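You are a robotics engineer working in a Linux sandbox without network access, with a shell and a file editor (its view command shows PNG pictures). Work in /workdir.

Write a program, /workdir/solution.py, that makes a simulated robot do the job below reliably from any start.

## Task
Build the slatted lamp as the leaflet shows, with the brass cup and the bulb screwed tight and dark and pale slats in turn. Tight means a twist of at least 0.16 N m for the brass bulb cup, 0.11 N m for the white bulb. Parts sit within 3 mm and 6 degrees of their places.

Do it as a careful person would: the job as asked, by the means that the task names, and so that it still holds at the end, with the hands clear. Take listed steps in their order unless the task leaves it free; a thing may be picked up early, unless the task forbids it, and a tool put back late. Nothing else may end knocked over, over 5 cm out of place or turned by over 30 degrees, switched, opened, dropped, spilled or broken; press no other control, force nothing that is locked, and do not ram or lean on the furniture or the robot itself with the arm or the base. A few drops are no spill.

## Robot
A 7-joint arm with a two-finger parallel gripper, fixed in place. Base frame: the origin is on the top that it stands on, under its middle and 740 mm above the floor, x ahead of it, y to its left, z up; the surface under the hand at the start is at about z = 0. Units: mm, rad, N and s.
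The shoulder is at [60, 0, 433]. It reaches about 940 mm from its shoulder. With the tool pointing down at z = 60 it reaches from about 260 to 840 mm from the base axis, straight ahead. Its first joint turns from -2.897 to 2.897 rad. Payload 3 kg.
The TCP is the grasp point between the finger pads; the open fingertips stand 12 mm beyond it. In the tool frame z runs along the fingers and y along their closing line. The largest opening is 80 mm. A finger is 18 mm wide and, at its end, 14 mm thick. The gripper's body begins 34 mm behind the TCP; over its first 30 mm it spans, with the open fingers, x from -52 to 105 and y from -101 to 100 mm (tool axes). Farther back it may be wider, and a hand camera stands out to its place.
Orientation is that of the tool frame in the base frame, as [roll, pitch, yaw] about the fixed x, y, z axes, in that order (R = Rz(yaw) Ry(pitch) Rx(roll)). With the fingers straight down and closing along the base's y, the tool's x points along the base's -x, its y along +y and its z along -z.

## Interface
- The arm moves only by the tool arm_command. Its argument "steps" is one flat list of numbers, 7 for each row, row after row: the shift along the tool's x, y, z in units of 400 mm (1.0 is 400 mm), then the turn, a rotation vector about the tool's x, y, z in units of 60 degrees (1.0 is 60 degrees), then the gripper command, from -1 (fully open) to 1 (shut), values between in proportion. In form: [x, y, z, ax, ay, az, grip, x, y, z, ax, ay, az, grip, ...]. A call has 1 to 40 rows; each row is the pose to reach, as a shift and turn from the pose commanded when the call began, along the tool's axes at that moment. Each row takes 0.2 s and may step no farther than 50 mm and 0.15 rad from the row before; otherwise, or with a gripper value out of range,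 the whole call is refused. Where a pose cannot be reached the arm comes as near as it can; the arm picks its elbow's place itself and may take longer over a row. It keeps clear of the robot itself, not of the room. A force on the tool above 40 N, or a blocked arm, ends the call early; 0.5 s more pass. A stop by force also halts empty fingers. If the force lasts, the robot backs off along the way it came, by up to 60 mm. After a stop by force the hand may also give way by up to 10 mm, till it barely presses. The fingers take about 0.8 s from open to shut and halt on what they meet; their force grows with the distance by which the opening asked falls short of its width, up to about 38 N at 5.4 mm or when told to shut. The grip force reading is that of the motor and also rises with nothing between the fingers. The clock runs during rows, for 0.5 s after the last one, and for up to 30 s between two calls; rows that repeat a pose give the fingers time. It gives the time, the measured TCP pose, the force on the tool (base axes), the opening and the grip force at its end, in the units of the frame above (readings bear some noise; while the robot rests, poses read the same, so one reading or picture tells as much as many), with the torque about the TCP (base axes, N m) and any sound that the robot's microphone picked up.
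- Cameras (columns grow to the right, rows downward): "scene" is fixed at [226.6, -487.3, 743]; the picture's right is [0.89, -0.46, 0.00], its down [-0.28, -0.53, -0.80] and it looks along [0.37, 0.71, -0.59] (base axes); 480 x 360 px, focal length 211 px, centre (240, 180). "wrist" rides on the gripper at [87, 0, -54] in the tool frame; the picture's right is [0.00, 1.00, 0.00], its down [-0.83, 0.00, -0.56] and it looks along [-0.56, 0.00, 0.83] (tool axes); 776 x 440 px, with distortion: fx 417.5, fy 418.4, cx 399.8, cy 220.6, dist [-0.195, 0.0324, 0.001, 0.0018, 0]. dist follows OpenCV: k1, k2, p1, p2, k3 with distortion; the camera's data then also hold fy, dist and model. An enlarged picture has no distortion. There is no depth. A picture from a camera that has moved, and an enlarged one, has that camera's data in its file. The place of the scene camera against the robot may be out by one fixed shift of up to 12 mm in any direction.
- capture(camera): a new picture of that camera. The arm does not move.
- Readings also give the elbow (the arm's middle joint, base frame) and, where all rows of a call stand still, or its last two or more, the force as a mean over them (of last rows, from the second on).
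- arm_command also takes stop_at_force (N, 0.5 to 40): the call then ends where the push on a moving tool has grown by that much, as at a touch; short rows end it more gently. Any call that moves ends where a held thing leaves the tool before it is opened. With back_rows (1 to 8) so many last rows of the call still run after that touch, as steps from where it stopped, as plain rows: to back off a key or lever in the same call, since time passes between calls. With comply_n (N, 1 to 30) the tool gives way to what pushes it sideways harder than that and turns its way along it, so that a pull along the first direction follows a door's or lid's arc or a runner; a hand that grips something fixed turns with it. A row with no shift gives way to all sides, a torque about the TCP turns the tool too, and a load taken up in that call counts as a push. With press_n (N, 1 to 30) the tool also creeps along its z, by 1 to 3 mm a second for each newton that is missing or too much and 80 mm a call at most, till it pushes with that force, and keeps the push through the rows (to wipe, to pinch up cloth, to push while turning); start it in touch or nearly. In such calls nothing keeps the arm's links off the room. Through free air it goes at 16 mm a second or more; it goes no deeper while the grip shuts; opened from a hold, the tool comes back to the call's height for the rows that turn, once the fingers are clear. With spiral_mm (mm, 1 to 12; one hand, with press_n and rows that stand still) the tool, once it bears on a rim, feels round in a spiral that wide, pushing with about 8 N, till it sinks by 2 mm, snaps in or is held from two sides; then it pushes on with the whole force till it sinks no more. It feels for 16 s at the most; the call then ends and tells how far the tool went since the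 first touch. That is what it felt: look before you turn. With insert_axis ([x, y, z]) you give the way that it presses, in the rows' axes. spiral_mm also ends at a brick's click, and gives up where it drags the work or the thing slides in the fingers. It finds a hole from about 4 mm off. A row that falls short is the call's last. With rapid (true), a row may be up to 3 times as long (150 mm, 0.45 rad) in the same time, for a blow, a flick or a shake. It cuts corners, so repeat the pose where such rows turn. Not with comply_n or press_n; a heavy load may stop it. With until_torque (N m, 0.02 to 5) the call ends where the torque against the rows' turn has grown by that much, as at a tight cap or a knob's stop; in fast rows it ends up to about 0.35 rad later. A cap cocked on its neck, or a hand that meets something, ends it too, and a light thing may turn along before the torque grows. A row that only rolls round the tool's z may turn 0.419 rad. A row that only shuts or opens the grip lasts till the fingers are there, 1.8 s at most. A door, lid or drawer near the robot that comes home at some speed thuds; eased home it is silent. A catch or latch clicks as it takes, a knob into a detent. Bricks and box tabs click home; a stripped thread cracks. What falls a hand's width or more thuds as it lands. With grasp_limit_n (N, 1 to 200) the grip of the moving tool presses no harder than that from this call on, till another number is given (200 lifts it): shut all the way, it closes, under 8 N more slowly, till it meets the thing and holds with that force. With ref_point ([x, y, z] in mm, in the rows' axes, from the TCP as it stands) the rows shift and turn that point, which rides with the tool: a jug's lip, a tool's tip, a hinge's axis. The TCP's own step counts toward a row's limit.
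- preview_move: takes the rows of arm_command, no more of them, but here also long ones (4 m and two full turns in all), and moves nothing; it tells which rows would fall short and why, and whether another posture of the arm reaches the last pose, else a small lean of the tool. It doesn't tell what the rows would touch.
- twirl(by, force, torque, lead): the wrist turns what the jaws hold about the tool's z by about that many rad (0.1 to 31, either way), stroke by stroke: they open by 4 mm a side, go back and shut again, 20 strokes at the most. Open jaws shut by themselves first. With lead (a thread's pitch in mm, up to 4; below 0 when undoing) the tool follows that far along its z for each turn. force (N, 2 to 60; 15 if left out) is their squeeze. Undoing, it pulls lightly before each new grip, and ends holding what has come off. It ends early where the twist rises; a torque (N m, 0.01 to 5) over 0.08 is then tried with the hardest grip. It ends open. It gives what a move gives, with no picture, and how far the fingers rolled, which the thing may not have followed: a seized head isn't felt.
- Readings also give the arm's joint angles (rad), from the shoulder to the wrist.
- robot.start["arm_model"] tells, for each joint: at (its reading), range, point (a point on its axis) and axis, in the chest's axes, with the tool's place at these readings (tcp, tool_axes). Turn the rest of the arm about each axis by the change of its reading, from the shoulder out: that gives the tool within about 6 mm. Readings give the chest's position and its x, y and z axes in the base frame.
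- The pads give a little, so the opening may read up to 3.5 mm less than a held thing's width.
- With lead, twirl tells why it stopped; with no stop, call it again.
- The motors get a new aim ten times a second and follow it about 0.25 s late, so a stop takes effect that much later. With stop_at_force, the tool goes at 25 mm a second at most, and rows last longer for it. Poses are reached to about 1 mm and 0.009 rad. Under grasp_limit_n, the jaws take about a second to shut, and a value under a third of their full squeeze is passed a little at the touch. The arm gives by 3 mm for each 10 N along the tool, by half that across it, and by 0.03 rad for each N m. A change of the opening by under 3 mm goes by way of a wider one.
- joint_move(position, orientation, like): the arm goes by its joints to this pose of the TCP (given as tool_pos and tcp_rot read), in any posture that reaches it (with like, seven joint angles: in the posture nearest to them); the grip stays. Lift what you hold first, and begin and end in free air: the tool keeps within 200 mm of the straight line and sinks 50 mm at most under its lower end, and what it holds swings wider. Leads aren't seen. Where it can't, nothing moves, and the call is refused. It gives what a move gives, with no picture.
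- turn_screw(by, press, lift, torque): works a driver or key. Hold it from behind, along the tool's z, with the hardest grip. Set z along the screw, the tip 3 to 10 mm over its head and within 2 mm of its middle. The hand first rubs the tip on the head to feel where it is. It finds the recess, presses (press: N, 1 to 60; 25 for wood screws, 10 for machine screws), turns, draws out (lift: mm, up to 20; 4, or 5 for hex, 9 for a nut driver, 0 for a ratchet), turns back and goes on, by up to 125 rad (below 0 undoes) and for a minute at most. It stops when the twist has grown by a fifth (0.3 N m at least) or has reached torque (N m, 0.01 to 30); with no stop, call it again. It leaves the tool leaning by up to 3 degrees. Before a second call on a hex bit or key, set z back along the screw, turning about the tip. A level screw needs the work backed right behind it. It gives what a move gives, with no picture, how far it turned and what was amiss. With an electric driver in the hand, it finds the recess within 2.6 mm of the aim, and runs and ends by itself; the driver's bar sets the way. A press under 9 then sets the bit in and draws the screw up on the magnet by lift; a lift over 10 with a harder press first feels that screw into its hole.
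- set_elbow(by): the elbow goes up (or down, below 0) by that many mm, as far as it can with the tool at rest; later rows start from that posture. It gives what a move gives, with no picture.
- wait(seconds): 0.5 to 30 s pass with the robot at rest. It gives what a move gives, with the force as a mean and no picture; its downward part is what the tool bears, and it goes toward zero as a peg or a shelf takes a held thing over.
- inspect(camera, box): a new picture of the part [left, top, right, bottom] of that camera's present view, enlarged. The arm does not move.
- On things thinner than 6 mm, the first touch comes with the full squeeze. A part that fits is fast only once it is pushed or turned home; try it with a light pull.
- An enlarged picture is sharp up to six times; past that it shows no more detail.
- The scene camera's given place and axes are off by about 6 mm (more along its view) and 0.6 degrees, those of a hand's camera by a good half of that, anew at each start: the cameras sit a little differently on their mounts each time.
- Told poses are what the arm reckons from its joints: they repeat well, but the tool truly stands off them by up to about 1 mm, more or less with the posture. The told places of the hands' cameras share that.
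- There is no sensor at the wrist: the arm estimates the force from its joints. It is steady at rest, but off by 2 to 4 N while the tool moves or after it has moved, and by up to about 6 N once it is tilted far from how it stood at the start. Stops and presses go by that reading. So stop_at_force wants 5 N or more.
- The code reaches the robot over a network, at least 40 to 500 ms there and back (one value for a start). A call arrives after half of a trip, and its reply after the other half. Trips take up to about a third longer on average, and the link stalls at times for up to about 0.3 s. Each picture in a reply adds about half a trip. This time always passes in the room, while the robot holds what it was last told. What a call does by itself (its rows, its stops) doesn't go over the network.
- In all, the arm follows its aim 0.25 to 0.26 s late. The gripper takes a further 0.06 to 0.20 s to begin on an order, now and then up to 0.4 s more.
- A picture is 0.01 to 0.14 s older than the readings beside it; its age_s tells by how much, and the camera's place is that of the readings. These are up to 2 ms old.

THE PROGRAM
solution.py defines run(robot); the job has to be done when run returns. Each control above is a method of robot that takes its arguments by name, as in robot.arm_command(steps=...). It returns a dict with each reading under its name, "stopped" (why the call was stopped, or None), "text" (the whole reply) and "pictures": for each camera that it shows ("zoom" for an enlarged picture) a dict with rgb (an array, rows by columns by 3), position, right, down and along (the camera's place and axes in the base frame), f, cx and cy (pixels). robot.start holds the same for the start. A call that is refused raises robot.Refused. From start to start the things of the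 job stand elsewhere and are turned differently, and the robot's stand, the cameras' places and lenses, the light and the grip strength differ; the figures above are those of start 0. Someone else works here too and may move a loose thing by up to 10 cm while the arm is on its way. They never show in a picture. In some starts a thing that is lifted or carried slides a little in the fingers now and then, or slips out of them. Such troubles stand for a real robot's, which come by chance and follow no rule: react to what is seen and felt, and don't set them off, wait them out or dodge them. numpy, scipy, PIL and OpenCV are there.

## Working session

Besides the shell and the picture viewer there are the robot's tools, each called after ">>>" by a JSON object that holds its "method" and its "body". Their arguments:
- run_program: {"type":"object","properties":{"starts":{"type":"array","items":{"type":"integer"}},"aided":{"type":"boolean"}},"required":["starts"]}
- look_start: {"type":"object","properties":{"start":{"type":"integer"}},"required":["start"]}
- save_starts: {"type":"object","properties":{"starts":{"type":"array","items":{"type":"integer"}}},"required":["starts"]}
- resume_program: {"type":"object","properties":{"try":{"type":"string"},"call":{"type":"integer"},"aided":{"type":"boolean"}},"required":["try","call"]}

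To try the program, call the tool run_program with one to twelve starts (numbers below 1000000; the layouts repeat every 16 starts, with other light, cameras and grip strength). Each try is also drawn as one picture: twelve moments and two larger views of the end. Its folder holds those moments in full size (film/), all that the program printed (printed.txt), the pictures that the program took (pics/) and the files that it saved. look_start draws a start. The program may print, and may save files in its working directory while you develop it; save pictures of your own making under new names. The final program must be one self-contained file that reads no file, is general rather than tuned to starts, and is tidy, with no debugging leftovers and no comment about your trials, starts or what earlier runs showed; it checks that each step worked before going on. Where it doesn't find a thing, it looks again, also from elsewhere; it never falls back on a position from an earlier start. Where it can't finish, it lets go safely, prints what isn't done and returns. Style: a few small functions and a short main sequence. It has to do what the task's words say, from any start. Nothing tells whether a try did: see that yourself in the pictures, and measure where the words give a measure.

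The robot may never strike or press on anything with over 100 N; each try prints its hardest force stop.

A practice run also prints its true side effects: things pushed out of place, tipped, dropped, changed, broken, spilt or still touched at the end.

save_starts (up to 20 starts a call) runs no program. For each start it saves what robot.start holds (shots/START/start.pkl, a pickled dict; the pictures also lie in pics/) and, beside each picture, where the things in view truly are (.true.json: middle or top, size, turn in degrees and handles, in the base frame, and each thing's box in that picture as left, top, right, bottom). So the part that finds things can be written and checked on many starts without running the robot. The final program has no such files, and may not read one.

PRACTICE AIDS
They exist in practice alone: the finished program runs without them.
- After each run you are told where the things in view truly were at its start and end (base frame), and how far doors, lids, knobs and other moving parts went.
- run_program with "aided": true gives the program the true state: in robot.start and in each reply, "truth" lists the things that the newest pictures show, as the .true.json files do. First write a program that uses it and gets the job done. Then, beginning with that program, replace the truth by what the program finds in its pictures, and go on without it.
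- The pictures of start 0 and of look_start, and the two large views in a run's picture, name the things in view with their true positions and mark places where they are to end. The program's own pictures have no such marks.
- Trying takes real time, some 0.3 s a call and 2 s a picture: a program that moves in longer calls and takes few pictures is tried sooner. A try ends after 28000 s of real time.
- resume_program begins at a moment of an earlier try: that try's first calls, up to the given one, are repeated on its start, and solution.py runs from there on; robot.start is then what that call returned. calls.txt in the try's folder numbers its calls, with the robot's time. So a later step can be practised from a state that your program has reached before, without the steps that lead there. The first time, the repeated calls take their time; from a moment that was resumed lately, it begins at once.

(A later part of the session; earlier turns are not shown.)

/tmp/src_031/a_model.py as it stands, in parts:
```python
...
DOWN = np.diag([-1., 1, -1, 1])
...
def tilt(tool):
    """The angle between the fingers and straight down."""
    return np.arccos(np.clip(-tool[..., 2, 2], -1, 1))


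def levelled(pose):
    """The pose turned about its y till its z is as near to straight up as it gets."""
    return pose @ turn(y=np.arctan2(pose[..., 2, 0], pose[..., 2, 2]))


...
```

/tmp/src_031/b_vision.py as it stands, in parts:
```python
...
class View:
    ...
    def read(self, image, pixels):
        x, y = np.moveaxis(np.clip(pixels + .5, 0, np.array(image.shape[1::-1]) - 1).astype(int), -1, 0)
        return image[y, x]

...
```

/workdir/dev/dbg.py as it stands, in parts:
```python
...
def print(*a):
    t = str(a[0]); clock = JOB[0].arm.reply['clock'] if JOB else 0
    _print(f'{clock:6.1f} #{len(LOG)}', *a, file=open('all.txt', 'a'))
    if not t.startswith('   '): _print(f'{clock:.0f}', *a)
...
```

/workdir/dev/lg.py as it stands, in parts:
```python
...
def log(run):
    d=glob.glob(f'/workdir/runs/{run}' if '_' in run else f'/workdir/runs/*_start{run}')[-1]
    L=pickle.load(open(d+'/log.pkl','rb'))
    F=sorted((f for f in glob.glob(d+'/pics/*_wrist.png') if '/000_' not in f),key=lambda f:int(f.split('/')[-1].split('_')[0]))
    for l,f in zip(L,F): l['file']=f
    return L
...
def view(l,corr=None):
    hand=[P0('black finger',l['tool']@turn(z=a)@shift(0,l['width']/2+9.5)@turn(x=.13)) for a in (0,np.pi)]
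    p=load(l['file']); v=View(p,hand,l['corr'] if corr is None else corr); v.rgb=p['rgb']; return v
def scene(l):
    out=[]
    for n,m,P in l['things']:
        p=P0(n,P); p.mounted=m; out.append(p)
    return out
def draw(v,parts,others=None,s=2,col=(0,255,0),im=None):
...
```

View /tmp/a.png

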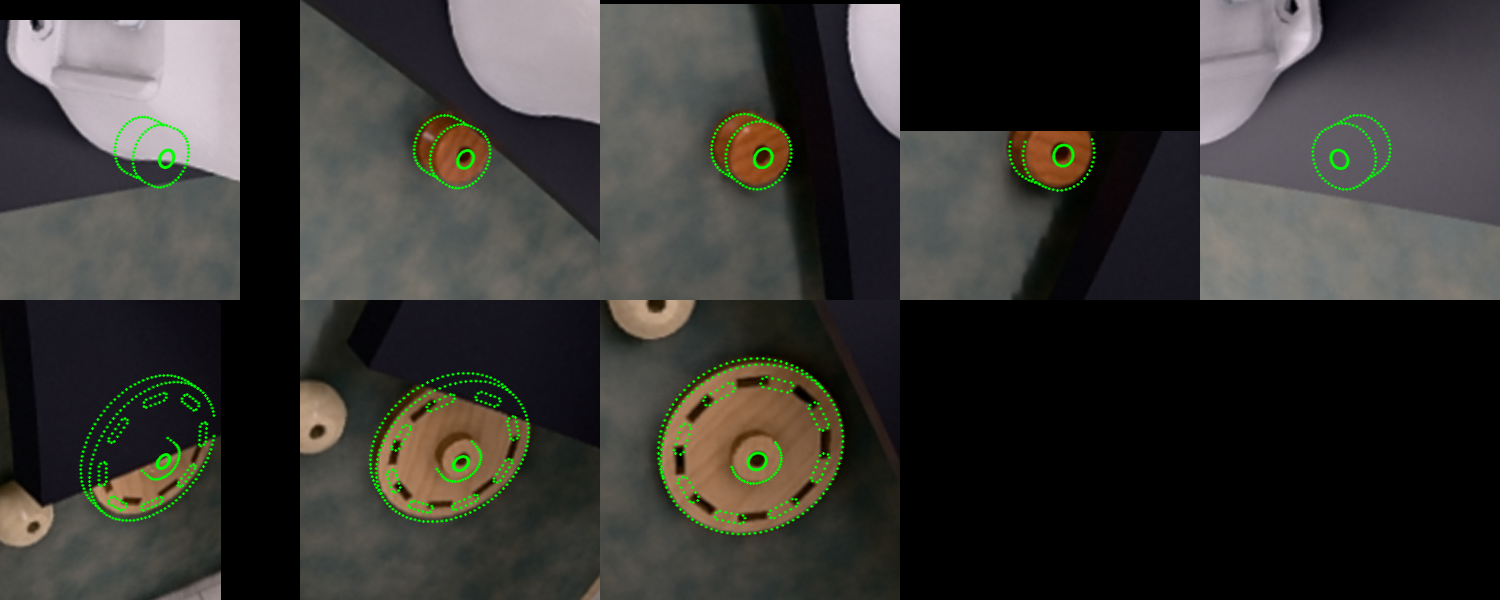

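```bash
cd /workdir && cat dev/hold.py; grep -n "slid" runs/031_start*/all.txt | cut -c1-170; grep -n -B12 -A40 "slid" runs/031_start212/all.txt | cut -c1-190 | tail -120
```

```text
exec(open('/workdir/dev/lg.py').read())
SP=[None,(.5,.1,2,0,.008,0),(.5,.1,.7,0,.004,0),(.3,.1,3,0,.003,0),(1,.1,0,0,.002,0),(.5,.4,2,.003,.008,0)]
rows=[]
for r in sys.argv[1:]:
  L=log(r); ref=None
  for i,l in enumerate(L):
    h=l['held']
    if h is None: ref=None; continue
    if ref is None: ref=l['hold']; n=0
    if l['by'][-1]!='insert' or h<8: continue
    n+=1
    if n!=2: continue
    S=scene(l); part=S[h]; v=view(l)
    t=min((t for t in l['truth'] if t['name']==part.name),key=lambda t:norm(t['centre']-part.centre))
    hub=S[5]; nx=scene(L[i+1]); hub=nx[5]
    th=[t for t in l['truth'] if 'hub' in t['name']][0]
    e=[]
    for sp in SP:
        part.pose=l['tool']@ref
        if sp: m=fit([part],[v],[p for p in S if p is not part and p.pose is not None],sp,levelled(l['tool']))[0]
        d=(part.centre-[*t['centre'][:2],np.mean(t['foot_top_z'])])-np.append(hub.pose[:2,3]-th['centre'][:2],0)
        e.append(d@levelled(l['tool'])[:3,:3])
    rows.append(e); print(r,i,np.array(e).round(1).tolist())
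rows=np.array(rows); print(rows.mean(0)); print(np.sqrt((rows**2).mean(0)))
runs/031_start208/all.txt:128: 669.1 #60 slid walnut slat 0.47 [23.3  0.1 -2.8] [6.9 4.4 0. ]
runs/031_start208/all.txt:132: 672.8 #61 slid walnut slat 0.41 [25.  -0.1  6.5] [11.6  7.4  0.1]
runs/031_start209/all.txt:157: 757.5 #63 slid maple slat 0.83 [-0.2  0.   1.5] [ 0.9  1.1 -0. ]
runs/031_start212/all.txt:164: 674.5 #68 slid walnut slat 0.72 [1.3 0.  4.7] [0.4 0.4 0. ]
runs/031_start212/all.txt:194: 712.6 #77 slid walnut slat 0.65 [4.3 0.2 1.3] [ 1.7  1.6 -0. ]
runs/031_start212/all.txt:205: 737.6 #80 slid walnut slat 0.78 [ 9.1 -0.1 -1.7] [ 4.6  4.4 -0. ]
runs/031_start218/all.txt:218:1030.1 #96 slid maple slat 0.64 [ 1.8 -0.3 -1.9] [ 0.9 -0.8 -0. ]
152- 651.3 #65    lamp 0.88 [-0.4  0.4]
153- 651.3 #65    base 0.91 [-0.  0.  0.]
154- 651.3 #65    hand walnut slat 0.91 [ 0.1  0.4 -0. ] [ 0.  0. -0.]
155- 655.1 #65    stop stopped in row 1: touch; the commanded pose now lies on the row's line None False [408.8, 300.5, 267.9] tilt 9 [-0.2, -0.7, 1.1] 
156- 655.1 #65    lower 0 12.2 [-0.2, -0.7, 1.1]
157- 655.1 #66    hand walnut slat 0.83 [ 0.3  0.4 -0.3] [0.1 0.1 0. ]
158- 656.3 #66    stop stopped in row 1: touch; the commanded pose now lies on the row's line None False [408.8, 300.4, 267.8] tilt 9 [-0.3, 0.3, 1.3] 
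159- 656.3 #66    lower 1 11.8 [-0.3, 0.3, 1.3]
160- 656.3 #67    hand walnut slat 0.64 [ 0.2  0.5 -0.2] [0. 0. 0.]
161- 674.5 #67    stop stopped in row 1: touch; the commanded pose now lies on the row's line None False [407.0, 302.3, 265.7] tilt 8 [-1.3, -1.0, 2.3] 
162- 674.5 #67    lower 2 9.9 [-1.3, -1.0, 2.3]
163- 674.5 #68    hand walnut slat 0.72 [0.1 0.  0.2] [0. 0. 0.]
164: 674.5 #68 slid walnut slat 0.72 [1.3 0.  4.7] [0.4 0.4 0. ]
165- 675.4 #68 the walnut slat does not go in
166- 678.2 #69    lamp 0.91 [ 0.7 -0.1]
167- 678.2 #69    base 0.92 [-0.  0.  0.]
168- 678.2 #69    hand walnut slat 0.9 [-0.   0.2  0.1] [0. 0. 0.]
169- 680.5 #70    lamp 0.86 [-0.3  0.4]
170- 680.5 #70    base 0.9 [0.  0.1 0. ]
171- 680.5 #70    hand walnut slat 0.88 [0.1 0.  0.2] [ 0.  0. -0.]
172- 682.7 #70    stop stopped in row 1: touch; the commanded pose now lies on the row's line None False [408.5, 299.4, 265.6] tilt 8 [-1.8, -1.1, 2.6] 
173- 682.7 #70    lower 0 14.8 [-1.8, -1.1, 2.6]
174- 682.7 #71    hand walnut slat 0.81 [0.1 0.3 0. ] [ 0.  0. -0.]
175- 683.9 #71    stop stopped in row 1: touch; the commanded pose now lies on the row's line None False [409.1, 299.4, 265.3] tilt 8 [-1.2, 0.7, 1.2] 
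176- 683.9 #71    lower 1 14.4 [-1.2, 0.7, 1.2]
177- 683.9 #72    hand walnut slat 0.78 [0.5 0.2 0.6] [ 0.1  0.1 -0. ]
178- 702.4 #72    stop stopped in row 1: touch; the commanded pose now lies on the row's line None False [405.0, 300.5, 263.5] tilt 7 [-0.5, -0.7, 2.7] 
179- 702.4 #72    lower 2 13.1 [-0.5, -0.7, 2.7]
180- 702.4 #73    hand walnut slat 0.88 [0.  0.2 0. ] [0.1 0.1 0. ]
181- 703.3 #73 the walnut slat does not go in
182- 706.1 #74    lamp 0.91 [ 0.1 -0.5]
183- 706.1 #74    base 0.91 [0. 0. 0.]
184- 706.1 #74    hand walnut slat 0.86 [0.4 0.1 0.6] [0.1 0.1 0. ]
185- 707.6 #75    lamp 0.89 [-0.1  0.1]
186- 707.6 #75    base 0.92 [0.  0.1 0. ]
187- 707.6 #75    hand walnut slat 0.84 [0.3 0.3 0.3] [0.1 0.1 0. ]
188- 711.4 #75    stop stopped in row 1: touch; the commanded pose now lies on the row's line None False [409.2, 299.6, 263.5] tilt 7 [-1.6, 0.4, 3.0] 
189- 711.4 #75    lower 0 12.8 [-1.6, 0.4, 3.0]
190- 711.4 #76    hand walnut slat 0.78 [-1.1  0.2 -1.4] [-0.2 -0.2 -0. ]
191- 712.6 #76    stop stopped in row 1: touch; the commanded pose now lies on the row's line None False [409.3, 299.5, 263.4] tilt 7 [-1.0, 0.2, 2.0] 
192- 712.6 #76    lower 1 11.1 [-1.0, 0.2, 2.0]
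193- 712.6 #77    hand walnut slat 0.65 [-1.1  0.2 -1.4] [-0.2 -0.2  0. ]
194: 712.6 #77 slid walnut slat 0.65 [4.3 0.2 1.3] [ 1.7  1.6 -0. ]
195- 730.8 #77    stop stopped in row 1: touch; the commanded pose now lies on the row's line None False [410.2, 295.0, 260.5] tilt 7 [0.1, 0.9, -0.3] 
196- 730.8 #77    lower 2 10.8 [0.1, 0.9, -0.3]
197- 730.8 #78    hand walnut slat 0.88 [-0.5 -0.4 -0.5] [-0. -0. -0.]
198- 731.7 #78 the walnut slat does not go in
199- 734.5 #79    lamp 0.9 [ 0.2 -0.3]
200- 734.5 #79    base 0.91 [-0. -0.  0.]
201- 734.5 #79    hand walnut slat 0.78 [0.  0.  0.2] [ 0.1  0.1 -0. ]
202- 737.6 #80    lamp 0.88 [-0.3  0.2]
203- 737.6 #80    base 0.92 [0.  0.1 0. ]
204- 737.6 #80    hand walnut slat 0.78 [ 0.1 -0.2  0.4] [ 0.1  0.1 -0. ]
205: 737.6 #80 slid walnut slat 0.78 [ 9.1 -0.1 -1.7] [ 4.6  4.4 -0. ]
206- 741.6 #80    lower 0 -1.2 [-1.6, -0.6, 3.7]
207- 743.7 #81    lamp 0.83 [0.4 0.1]
208- 743.7 #81    seat walnut slat 0.66 [0.1 2.  0. ]
209- 754.9 #82    look maple slat 0.93 [-0.3  0.3 -0. ]
210- 759.2 #82    pick maple slat True reach 689 tilt 0 w 7.7 28.0 q [ 0.4  0.9  0.2  1.6 -0.3  0.7  0.7]
211- 764.2 #83    lamp 0.81 [ 0.2 -0.2]
212- 764.2 #83    base 0.8 [-0.1 -0.1  0. ]
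213- 764.2 #83    hand maple slat 0.84 [ 0.2 -0.   0.2] [-0.  -0.1  0. ]
214- 767.5 #84    lamp 0.72 [0.4 0.3]
215- 767.5 #84    base 0.65 [-0.2 -0.1  0. ]
216- 767.5 #84    hand maple slat 0.94 [0.3 0.  0.4] [-0.  -0.1  0. ]
217- 771.8 #84    stop stopped in row 1: touch; the commanded pose now lies on the row's line None False [443.8, 381.0, 255.3] tilt 0 [-1.4, 1.3, 1.9] 
218- 771.8 #84    lower 0 1.4 [-1.4, 1.3, 1.9]
219- 773.7 #85    lamp 0.79 [0.  0.3]
220- 773.7 #85    seat maple slat 0.93 [-0.  -0.   0.3]
221- 781.2 #86    look maple slat 0.92 [-0.8  0.4 -0. ]
222- 785.6 #86    pick maple slat True reach 740 tilt 0 w 7.7 28.5 q [ 0.4  1.1  0.2  1.3 -0.2  0.8  0.6]
223- 790.9 #87    lamp 0.84 [-0.2 -0.1]
224- 790.9 #87    base 0.82 [ 0.1 -0.   0. ]
225- 790.9 #87    hand maple slat 0.95 [ 0.5  0.1 -0.2] [-0.  -0.2  0. ]
226- 794.2 #88    lamp 0.8 [-0.1  0.3]
227- 794.2 #88    base 0.77 [ 0. -0.  0.]
228- 794.2 #88    hand maple slat 0.97 [ 0.8  0.2 -0.4] [-0.  -0.3 -0. ]
229- 796.9 #88    stop stopped in row 1: touch; the commanded pose now lies on the row's line None False [441.2, 285.6, 256.0] tilt 0 [-1.6, -1.1, 2.7] 
230- 796.9 #88    lower 0 0.3 [-1.6, -1.1, 2.7]
231- 799.0 #89    lamp 0.78 [ 0.1 -0.1]
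232- 799.0 #89    seat maple slat 1.0 [-0.   0.1  0.3]
233- 805.6 #90    look maple slat 0.94 [-0.1  0.5 -0. ]
234- 809.9 #90    pick maple slat True reach 680 tilt 8 w 7.7 27.3 q [ 0.5  0.9  0.2  1.5 -0.2  0.8  0.7]
235- 817.2 #91    lamp 0.82 [-0.7 -0.4]
236- 817.2 #91    base 0.79 [0. 0. 0.]
237- 817.2 #91    hand maple slat 1.0 [-0.9  0.2 -1.3] [-0.2  0.   0. ]
238- 820.4 #92    lamp 0.81 [-0.1  0.3]
239- 820.4 #92    base 0.78 [ 0. -0.  0.]
240- 820.4 #92    hand maple slat 1.0 [-0.8 -0.3 -0.5] [-0.2  0.  -0. ]
241- 823.2 #92    stop stopped in row 1: touch; the commanded pose now lies on the row's line None False [489.9, 332.2, 257.2] tilt 8 [-2.5, 1.3, 1.6] 
242- 823.2 #92    lower 0 0.2 [-2.5, 1.3, 1.6]
243- 825.1 #93    lamp 0.81 [0.2 0.1]
244- 825.1 #93    seat maple slat 0.99 [0.  0.3 0.9]
245- 834.2 #94    look maple slat 0.99 [-0.   0.5  0. ]
```

```bash
cd /workdir && sed -n 140,152p runs/031_start212/all.txt | cut -c1-190; cat > /tmp/t2.py <<'EOF'
exec(open('/workdir/dev/lg.py').read())
L=log('212')
print(L[64]['truth'][-1])
for i in range(62,82):
    l=L[i]; h=l['held']; S=scene(l)
    part=S[h] if h is not None else S[11]
    T=[t for t in l['truth'] if t['name']==part.name]
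    t=min(T,key=lambda t:norm(t['centre']-part.centre))
    th=[t for t in l['truth'] if 'hub' in t['name']]
    lv=levelled(l['tool'])
    print(i,l['by'][-1],h,'true-est',(t['centre']-part.centre)@lv[:3,:3],'true in tool',(t['centre']-lv[:3,3])@lv[:3,:3],{k:t[k] for k in t if k in('yaw','tilt','foot_top_z','lean')}, round(np.degrees(tilt(part.pose@DOWN)),1), th and (th[0]['centre'][:2]-S[5].pose[:2,3])@lv[:2,:2])
ims=[]
for i in (64,65,68,75,80,81):
    l=L[i]; v=view(l); S=scene(L[i+1]); h=l['held']
    if h is not None: S[h].pose=l['tool']@L[i+1]['hold']
    im=draw(v,[p for p in S if p.kind in('slat','hub') and p.pose is not None],[p for p in S if p.pose is not None],s=2)
    ims.append(im[100:760,500:1100])
cv2.imwrite('/tmp/a.png',np.vstack([np.hstack(ims[:3]),np.hstack(ims[3:])]))
EOF
python3 /tmp/t2.py
```

```text
 625.6 #60    hand walnut slat 0.94 [-1.2 -0.3 -1. ] [-0.2 -0.2  0. ]
 628.0 #61    lamp 0.87 [-0.4 -0.2]
 628.0 #61    base 0.92 [-0.1 -0.1  0. ]
 628.0 #61    hand walnut slat 0.92 [-1.   0.1 -1. ] [-0.2 -0.2 -0. ]
 630.5 #61    lower 0 -0.5 [-2.5, -1.0, 4.1]
 633.3 #62    lamp 0.86 [-0.2 -0.2]
 633.3 #62    seat walnut slat 0.95 [ 0.  -0.   0.5]
 639.8 #63    look walnut slat 0.96 [ 0.8 -0.  -0. ]
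 644.1 #63    pick walnut slat True reach 639 tilt 8 w 7.7 28.0 q [ 0.2  0.9  0.4  1.7 -0.3  0.8 -2.4]
 649.8 #64    lamp 0.89 [0.3 0.1]
 649.8 #64    base 0.91 [-0.   0.1  0. ]
 649.8 #64    hand walnut slat 0.84 [-0.3  0.1  0.1] [-0. -0.  0.]
 651.3 #65    lamp 0.88 [-0.4  0.4]
{'name': 'white bulb', 'centre': [442.0, 333.0, 237.0], 'size': [45.0, 43.0, 80.0], 'yaw': 28.0, 'tilt': 0, 'foot_top_z': [197.0, 277.0]}
62 look_at None true-est [ 0.62 -0.57 -0.5 ] true in tool [  0.5   -0.65 -95.2 ] {'yaw': 0.0, 'tilt': 0, 'foot_top_z': [5.0, 120.0]} 0.0 [ 0.24 -0.59]
63 insert 11 true-est [1.49 0.13 0.04] true in tool [  1.69   0.13 -49.1 ] {'yaw': -46.0, 'tilt': 0, 'foot_top_z': [289.0, 404.0]} 0.2 [ 0.59 -0.24]
64 insert 11 true-est [ 2.2  -0.14 -0.82] true in tool [  2.19  -0.05 -49.9 ] {'yaw': -46.0, 'tilt': 0, 'foot_top_z': [165.0, 280.0]} 0.2 [0.64 0.09]
65 lower 11 true-est [ 1.61 -0.16 -0.74] true in tool [  2.33   0.27 -49.9 ] {'yaw': -46.0, 'tilt': 1, 'foot_top_z': [161.0, 276.0]} 0.5 [0.07 0.08]
66 lower 11 true-est [ 1.54 -0.25 -0.33] true in tool [  2.4   0.2 -49.8] {'yaw': -46.0, 'tilt': 1, 'foot_top_z': [161.0, 276.0]} 0.5 [0.07 0.08]
67 lower 11 true-est [ 3.4  -0.13  1.62] true in tool [  4.03   0.36 -47.7 ] {'yaw': -46.0, 'tilt': 2, 'foot_top_z': [160.0, 276.0]} 0.3 [0.07 0.08]
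68 insert 11 true-est [ 2.21  0.31 -2.54] true in tool [  2.97   0.31 -47.  ] {'yaw': -46.0, 'tilt': 2, 'foot_top_z': [286.0, 401.0]} 0.3 [0.07 0.08]
69 insert 11 true-est [ 1.7  -0.05 -3.2 ] true in tool [  1.97   0.15 -47.6 ] {'yaw': -46.0, 'tilt': 1, 'foot_top_z': [161.0, 277.0]} 0.4 [0.6  0.53]
70 lower 11 true-est [ 2.07  0.61 -3.32] true in tool [  2.89   0.62 -47.6 ] {'yaw': -46.0, 'tilt': 2, 'foot_top_z': [160.0, 276.0]} 0.2 [0.04 0.64]
71 lower 11 true-est [ 3.23  0.06 -2.87] true in tool [  4.02   0.36 -47.3 ] {'yaw': -46.0, 'tilt': 2, 'foot_top_z': [160.0, 276.0]} 0.1 [0.04 0.64]
72 lower 11 true-est [ 2.43 -0.22 -1.64] true in tool [  3.19   0.02 -45.5 ] {'yaw': -46.0, 'tilt': 3, 'foot_top_z': [160.0, 276.0]} 0.5 [ 0.76 -0.06]
73 insert 11 true-est [ 3.75 -0.46 -1.04] true in tool [  4.11  -0.27 -45.5 ] {'yaw': -46.0, 'tilt': 3, 'foot_top_z': [287.0, 403.0]} 0.3 [ 0.76 -0.05]
74 insert 11 true-est [ 3.45 -0.12 -1.81] true in tool [  4.1  -0.  -45.7] {'yaw': -47.0, 'tilt': 3, 'foot_top_z': [163.0, 279.0]} 0.1 [ 1.17 -0.26]
75 lower 11 true-est [ 3.41  0.38 -1.3 ] true in tool [  3.94   0.7  -45.5 ] {'yaw': -47.0, 'tilt': 3, 'foot_top_z': [160.0, 276.0]} 0.2 [ 0.99 -0.27]
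76 lower 11 true-est [4.46 0.45 0.42] true in tool [  4.08   0.61 -45.4 ] {'yaw': -47.0, 'tilt': 3, 'foot_top_z': [160.0, 276.0]} 0.6 [ 0.99 -0.27]
77 lower 11 true-est [ 4.05 -0.36  0.71] true in tool [  6.52  -0.17 -42.5 ] {'yaw': -46.0, 'tilt': 6, 'foot_top_z': [159.0, 276.0]} 2.1 [ 0.99 -0.27]
78 insert 11 true-est [4.   0.   0.88] true in tool [  4.25  -0.2  -42.9 ] {'yaw': -47.0, 'tilt': 4, 'foot_top_z': [288.0, 405.0]} 0.2 [ 0.99 -0.27]
79 insert 11 true-est [ 3.87 -0.3   0.1 ] true in tool [  4.59  -0.05 -43.  ] {'yaw': -47.0, 'tilt': 4, 'foot_top_z': [164.0, 281.0]} 0.3 [ 1.34 -0.33]
80 height_on_lamp None true-est [ 0.03 -0.97  0.5 ] true in tool [ -1.94  -0.88 -88.4 ] {'yaw': -47.0, 'tilt': 1, 'foot_top_z': [149.0, 265.0]} 0.0 [ 0.96 -0.34]
81 look_at None true-est [-1.16 -0.7   0.5 ] true in tool [-244.39  -52.94   51.08] {'yaw': -47.0, 'tilt': 1, 'foot_top_z': [149.0, 264.0]} 0.0 [-0.77  0.85]
```

View /tmp/a.png

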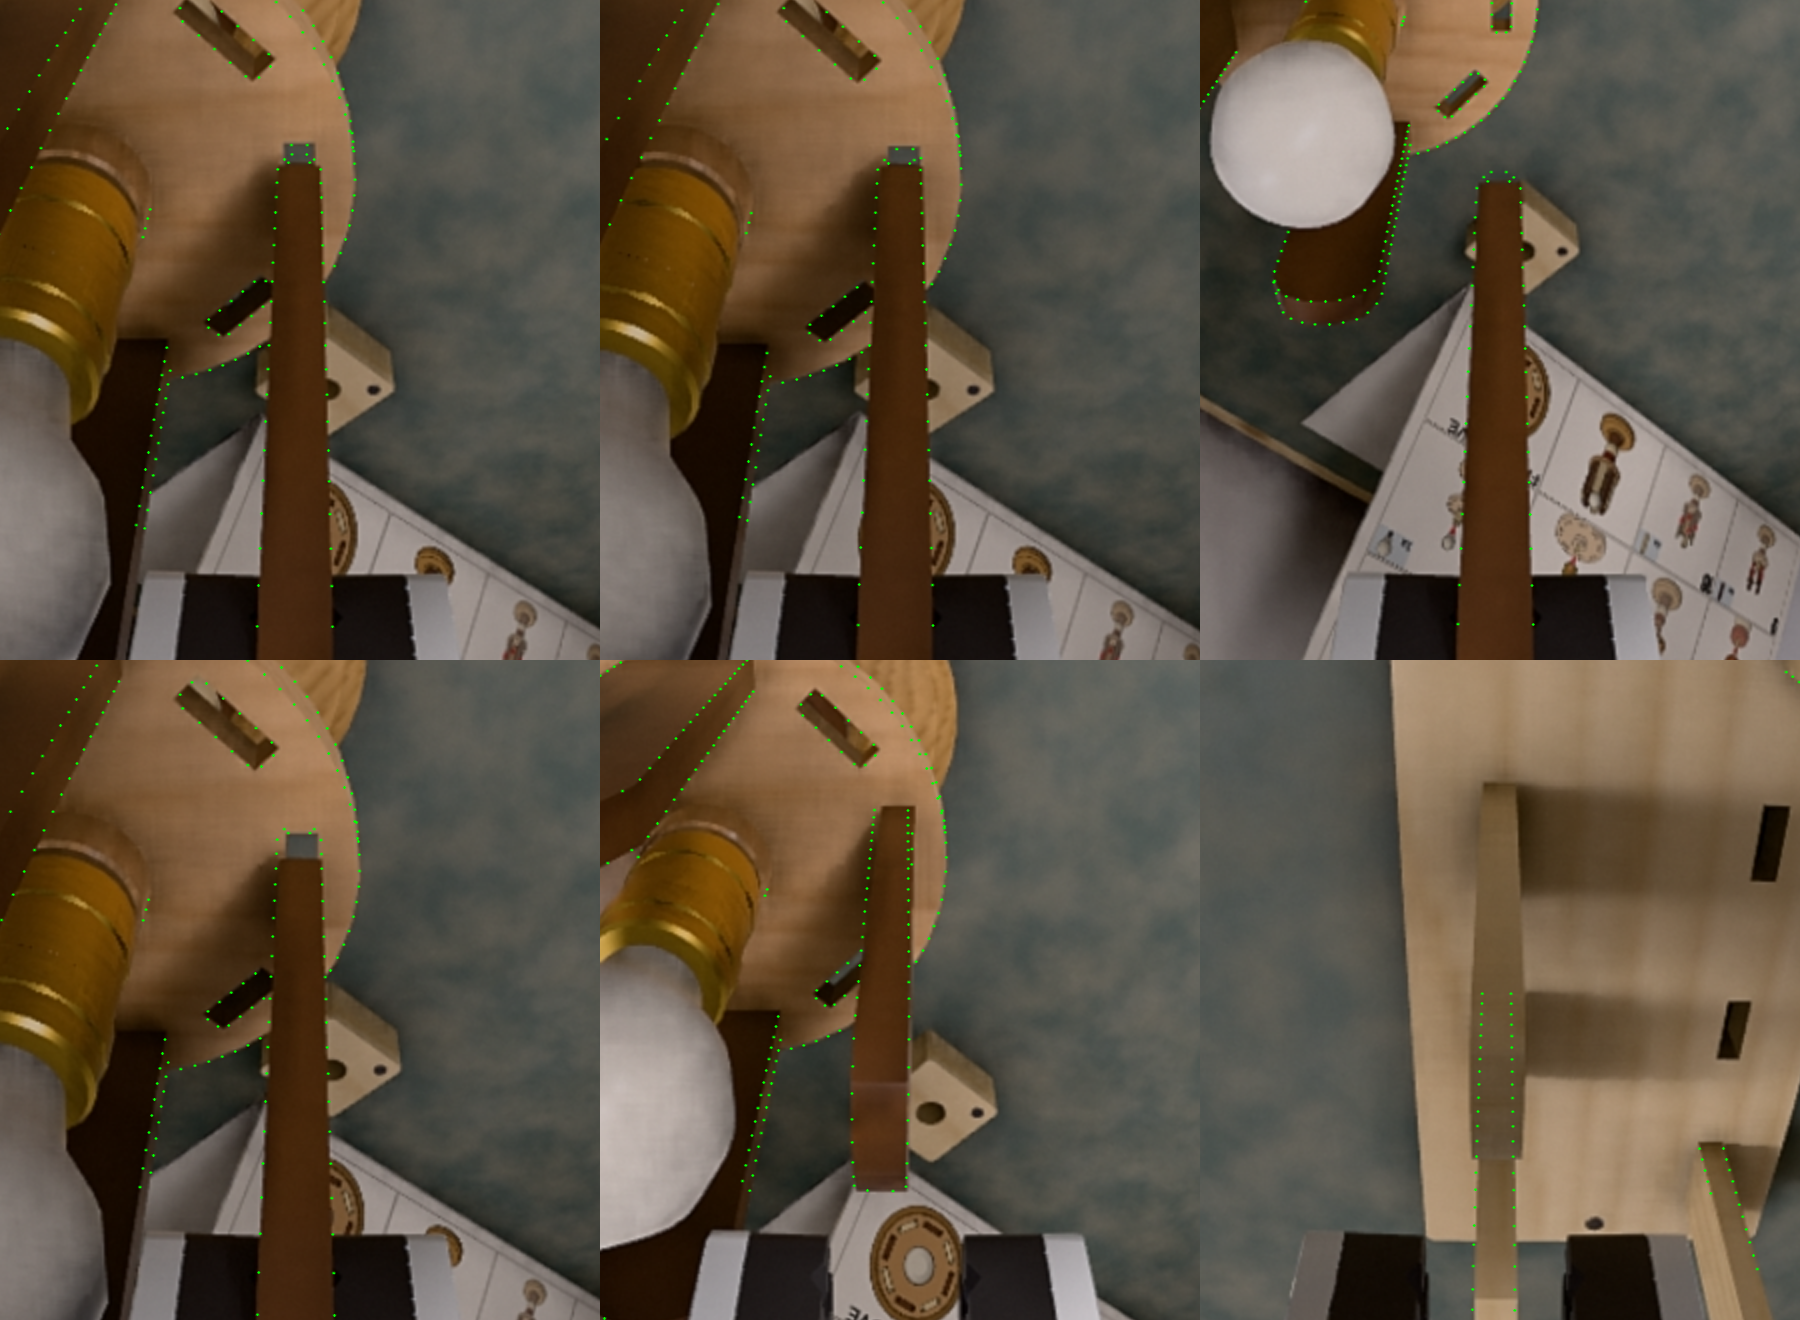

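```bash
cd /workdir && sed -n 118,142p runs/031_start208/all.txt | cut -c1-190; echo; grep -c "lower 0" runs/03[01]*/all.txt | tr '\n' ' '; grep -B2 -A4 "lower 1" runs/030*/all.txt runs/029*/all.txt runs/031_start20[49]/all.txt runs/031_start21[13689]/all.txt runs/031_start222/all.txt | grep -v stop| cut -c6-130 | head -70; cat > /tmp/t2.py <<'EOF'
exec(open('/workdir/dev/lg.py').read())
L=log('208')
ims=[]
for i in range(58,62):
    l=L[i]; h=l['held']; S=scene(l)
    if h is None: continue
    part=S[h]; part.pose=l['tool']@L[59]['hold']
    T=[t for t in l['truth'] if t['name']==part.name]
    t=min(T,key=lambda t:norm(t['centre']-part.centre)); lv=levelled(l['tool'])
    print(i,l['by'][-1],h,'true-est',(t['centre']-part.centre)@lv[:3,:3],t['tilt'],t['foot_top_z'],np.degrees(tilt(l['tool'])))
    v=view(l); im=draw(v,[part],[part],s=2); ims.append(im[100:880,500:1100])
cv2.imwrite('/tmp/a.png',np.hstack(ims))
EOF
python3 /tmp/t2.py
```

```text
 545.4 #57    seat white bulb 0.94 [0.7 0.  8.1]
 621.0 #57    twirl None 18.151 None [335.7, 272.4, 255.7]
 644.4 #57    twirl the twist at the wrist rose to the torque asked for 0.559 None [335.7, 272.7, 254.6]
 645.6 #58    lamp 0.9 [-0.3 -0. ]
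 645.6 #58    seat white bulb 0.96 [-0.1  0.  -0.4]
 657.5 #59    look walnut slat 0.98 [-0.6 -0.  -0. ]
 662.4 #59    pick walnut slat True reach 338 tilt 0 w 7.6 28.7 q [ 0.   0.3  0.   2.8  0.1 -0.  -0.8]
 669.1 #60    lamp 0.91 [ 0.1 -0. ]
 669.1 #60    base 0.95 [-0.2  0.1  0. ]
 669.1 #60    hand walnut slat 0.47 [0.7 1.  1. ] [0.1 0.  0. ]
 669.1 #60 slid walnut slat 0.47 [23.3  0.1 -2.8] [6.9 4.4 0. ]
 672.8 #61    lamp 0.86 [ 0.5 -0.2]
 672.8 #61    base 0.9 [-0.  0.  0.]
 672.8 #61    hand walnut slat 0.41 [0.3 0.  0. ] [0. 0. 0.]
 672.8 #61 slid walnut slat 0.41 [25.  -0.1  6.5] [11.6  7.4  0.1]
 674.5 #61 stop stopped in row 2: the force on the tool passed its limit at 40 N (the  None False [376.2, 292.9, 276.2] tilt 15 [-2.2, 1.1, -2.2] [0.55, -0.04, 0.264, 2.559, -0.372, 0.731, -
 677.4 #61    stop stopped in row 1: touch; the commanded pose now lies on the row's line None False [379.0, 293.3, 273.0] tilt 22 [0.0, -0.3, 1.7] 
 677.4 #61    lower 0 14.7 [0.0, -0.3, 1.7]
 677.4 #62    hand walnut slat 0.49 [-0.2 -0.2 -0. ] [-0.1 -0.   0. ]
 679.0 #62    stop stopped in row 1: touch; the commanded pose now lies on the row's line None False [378.9, 293.4, 272.7] tilt 22 [-0.6, -0.1, 2.0] 
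 679.0 #62    lower 1 14.4 [-0.6, -0.1, 2.0]
 679.0 #63    hand walnut slat 0.52 [ 0.1 -0.1  0.3] [ 0.  0. -0.]
 697.0 #63    stop stopped in row 1: it sank and bears again, or is held from two sides;  None False [381.1, 299.3, 259.1] tilt 23 [-1.0, -0.5, 2.6] 
 697.8 #63    lower 2 0.7 [-1.7, -1.1, 8.0]
 700.4 #64    lamp 0.84 [ 0.1 -0. ]

runs/030_start200/all.txt:16 runs/030_start201/all.txt:0 runs/030_start204/all.txt:0 runs/030_start206/all.txt:25 runs/031_start201/all.txt:0 runs/031_start204/all.txt:15 runs/031_start208/all.txt:8 runs/031_start209/all.txt:15 runs/031_start211/all.txt:15 runs/031_start212/all.txt:18 runs/031_start213/all.txt:15 runs/031_start216/all.txt:15 runs/031_start218/all.txt:16 runs/031_start219/all.txt:15 runs/031_start222/all.txt:15 runs/031_start223/all.txt:0 030_start200/all.txt- 149.2 #21    lower 0 45.9 [0.0, 0.3, -0.5]
030_start200/all.txt- 149.2 #22    hand maple ball 0.82 [-0.1  0.1  0. ] [ 0.  0. -0.]
030_start200/all.txt: 151.8 #22    lower 1 -1.5 [-1.4, 0.2, 0.5]
030_start200/all.txt- 153.7 #23    lamp 0.91 [-0.1  0. ]
030_start200/all.txt- 153.7 #23    base 0.92 [-0. -0.  0.]
030_start200/all.txt- 153.7 #23    seat maple ball 1.0 [-0.4 -0.1 -0.1]
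030_start200/all.txt- 164.6 #24    look red disc 0.96 [-1.4 -1.8 -0. ]

030_start200/all.txt- 244.1 #40    lower 0 22.2 [-0.9, 2.3, -0.7]
030_start200/all.txt- 244.1 #41    hand birch hub 0.79 [ 0.  -0.3  0.2] [-0.   1.2 -0. ]
030_start200/all.txt: 245.7 #41    lower 1 -0.2 [-0.5, 1.0, 2.1]
030_start200/all.txt- 248.2 #42    lamp 0.82 [ 0.3 -0.1]
030_start200/all.txt- 248.2 #42    base 0.88 [ 0. -0.  0.]
030_start200/all.txt- 248.2 #42    seat birch hub 0.98 [-0.4 -0.1 -0.5]
030_start200/all.txt- 262.9 #43    look brass cup 0.21 [-1.6 -0.5  0. ]

030_start200/all.txt- 648.7 #81    hand walnut slat 0.97 [-0.5  0.2 -0.1] [0.3 0.1 0. ]
030_start200/all.txt: 649.9 #81    lower 1 2.0 [-1.8, 1.6, -0.2]
030_start200/all.txt- 649.9 #82    hand walnut slat 0.96 [-0.1  0.1 -0. ] [0. 0. 0.]
030_start200/all.txt- 667.7 #82    lower 2 0.1 [-3.8, -0.2, 11.3]
030_start200/all.txt- 670.0 #83    lamp 0.91 [0.4 0.2]
030_start200/all.txt- 670.0 #83    base 1.0 [0.8 0.1 0. ]

030_start200/all.txt- 780.7 #105    hand maple slat 1.0 [-0.1  0.2  0.5] [-0.1  0.1  0. ]
030_start200/all.txt: 781.9 #105    lower 1 2.9 [-1.6, 0.0, 0.5]
030_start200/all.txt- 781.9 #106    hand maple slat 1.0 [-0.   0.  -0.1] [-0.1  0.1  0. ]
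030_start200/all.txt- 799.9 #106    lower 2 0.7 [-0.9, -1.7, 11.0]
030_start200/all.txt- 802.5 #107    lamp 0.9 [0.  0.1]
030_start200/all.txt- 802.5 #107    base 1.0 [-0.3  0.2  0. ]

030_start206/all.txt- 255.6 #34    hand cherry spool 0.95 [-0.4  0.3  1.1] [ 0.1 -0.  -0. ]
030_start206/all.txt: 257.2 #34    lower 1 45.4 [-0.7, 0.7, -2.1]
030_start206/all.txt- 257.2 #35    hand cherry spool 0.98 [-0.1  0.  -0.5] [ 0.2 -0.  -0. ]
030_start206/all.txt- 274.8 #35    lower 2 -1.1 [-2.3, 3.7, -4.0]
030_start206/all.txt- 278.1 #36    lamp 0.84 [-0.3 -0.1]

030_start206/all.txt- 308.0 #41    hand birch hub 0.9 [ 0.4 -0.   0.1] [0.5 0.  0. ]
030_start206/all.txt: 311.2 #41    lower 1 0.2 [-2.2, -0.2, 0.0]
030_start206/all.txt- 313.5 #42    lamp 0.92 [-0.4  0.7]
030_start206/all.txt- 313.5 #42    base 0.93 [0. 0. 0.]
030_start206/all.txt- 313.5 #42    seat birch hub 0.88 [ 0.1 -0.1 -0.3]
030_start206/all.txt- 335.1 #43    look brass cup 0.96 [-0.4  1.2 -0.1]

030_start206/all.txt- 634.6 #59    hand walnut slat 0.97 [-0.6  0.3  0.3] [ 0.   0.2 -0. ]
030_start206/all.txt: 636.3 #59    lower 1 3.6 [-1.9, -0.9, -1.3]
030_start206/all.txt- 636.3 #60    hand walnut slat 0.95 [-0.  -0.1  0. ] [ 0.   0.1 -0. ]
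030_start206/all.txt- 655.4 #60    lower 2 2.4 [-1.0, 0.7, 0.4]
030_start206/all.txt- 655.4 #61    hand walnut slat 0.93 [-0.2  0.   0.6] [ 0.   0.3 -0. ]

030_start206/all.txt- 666.4 #64    hand walnut slat 0.83 [ 0.6 -0.5 -0.2] [-0.  -0.1 -0. ]
030_start206/all.txt: 668.0 #64    lower 1 5.0 [-2.9, -0.9, 0.5]
030_start206/all.txt- 668.0 #65    hand walnut slat 0.94 [-0.5  0.1  0.1] [0.  0.3 0. ]
030_start206/all.txt- 687.2 #65    lower 2 3.5 [-1.1, 0.5, -0.4]
030_start206/all.txt- 687.2 #66    hand walnut slat 0.98 [-0.7  0.3 -0.5] [0.  0.3 0. ]

030_start206/all.txt- 700.5 #69    hand walnut slat 0.95 [-0.4 -0.1 -0.8] [0.  0.4 0. ]
030_start206/all.txt: 702.2 #69    lower 1 2.5 [-3.1, 0.1, -2.0]
030_start206/all.txt- 702.2 #70    hand walnut slat 0.99 [-0.1 -0.1  0.5] [0.  0.2 0. ]
030_start206/all.txt- 720.9 #70    lower 2 1.2 [-5.2, 3.7, 12.6]
030_start206/all.txt- 724.0 #71    lamp 0.82 [ 0.2 -0.3]
030_start206/all.txt- 724.0 #71    base 1.0 [-0.1 -0.2  0. ]

030_start206/all.txt- 750.6 #76    hand walnut slat 0.91 [-0.4  0.1  1. ] [-0.   0.2  0. ]
030_start206/all.txt: 752.3 #76    lower 1 3.4 [-1.7, 0.4, 0.0]
030_start206/all.txt- 752.3 #77    hand walnut slat 0.97 [-0.1 -0.   0.7] [-0.   0.1  0. ]
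030_start206/all.txt- 771.3 #77    lower 2 2.4 [-3.0, 0.7, 0.8]
030_start206/all.txt- 771.3 #78    hand walnut slat 0.92 [-0.1 -0.3 -1.1] [-0.   0.3  0. ]

030_start206/all.txt- 839.7 #89    hand walnut slat 0.88 [-0.2 -0.3 -1.2] [-0.2 -0.  -0. ]
030_start206/all.txt: 841.3 #89    lower 1 3.4 [-1.8, -0.2, -0.4]
59 insert 9 true-est [  0.45   0.27 -16.86] 1 [272.0, 388.0] 0.09125232892304523
60 insert 9 true-est [ -1.37   1.91 -13.9 ] 9 [160.0, 278.0] 8.201939651031624
61 lower 9 true-est [ 2.35 -0.76 -8.87] 15 [159.0, 278.0] 21.77390902015517
```

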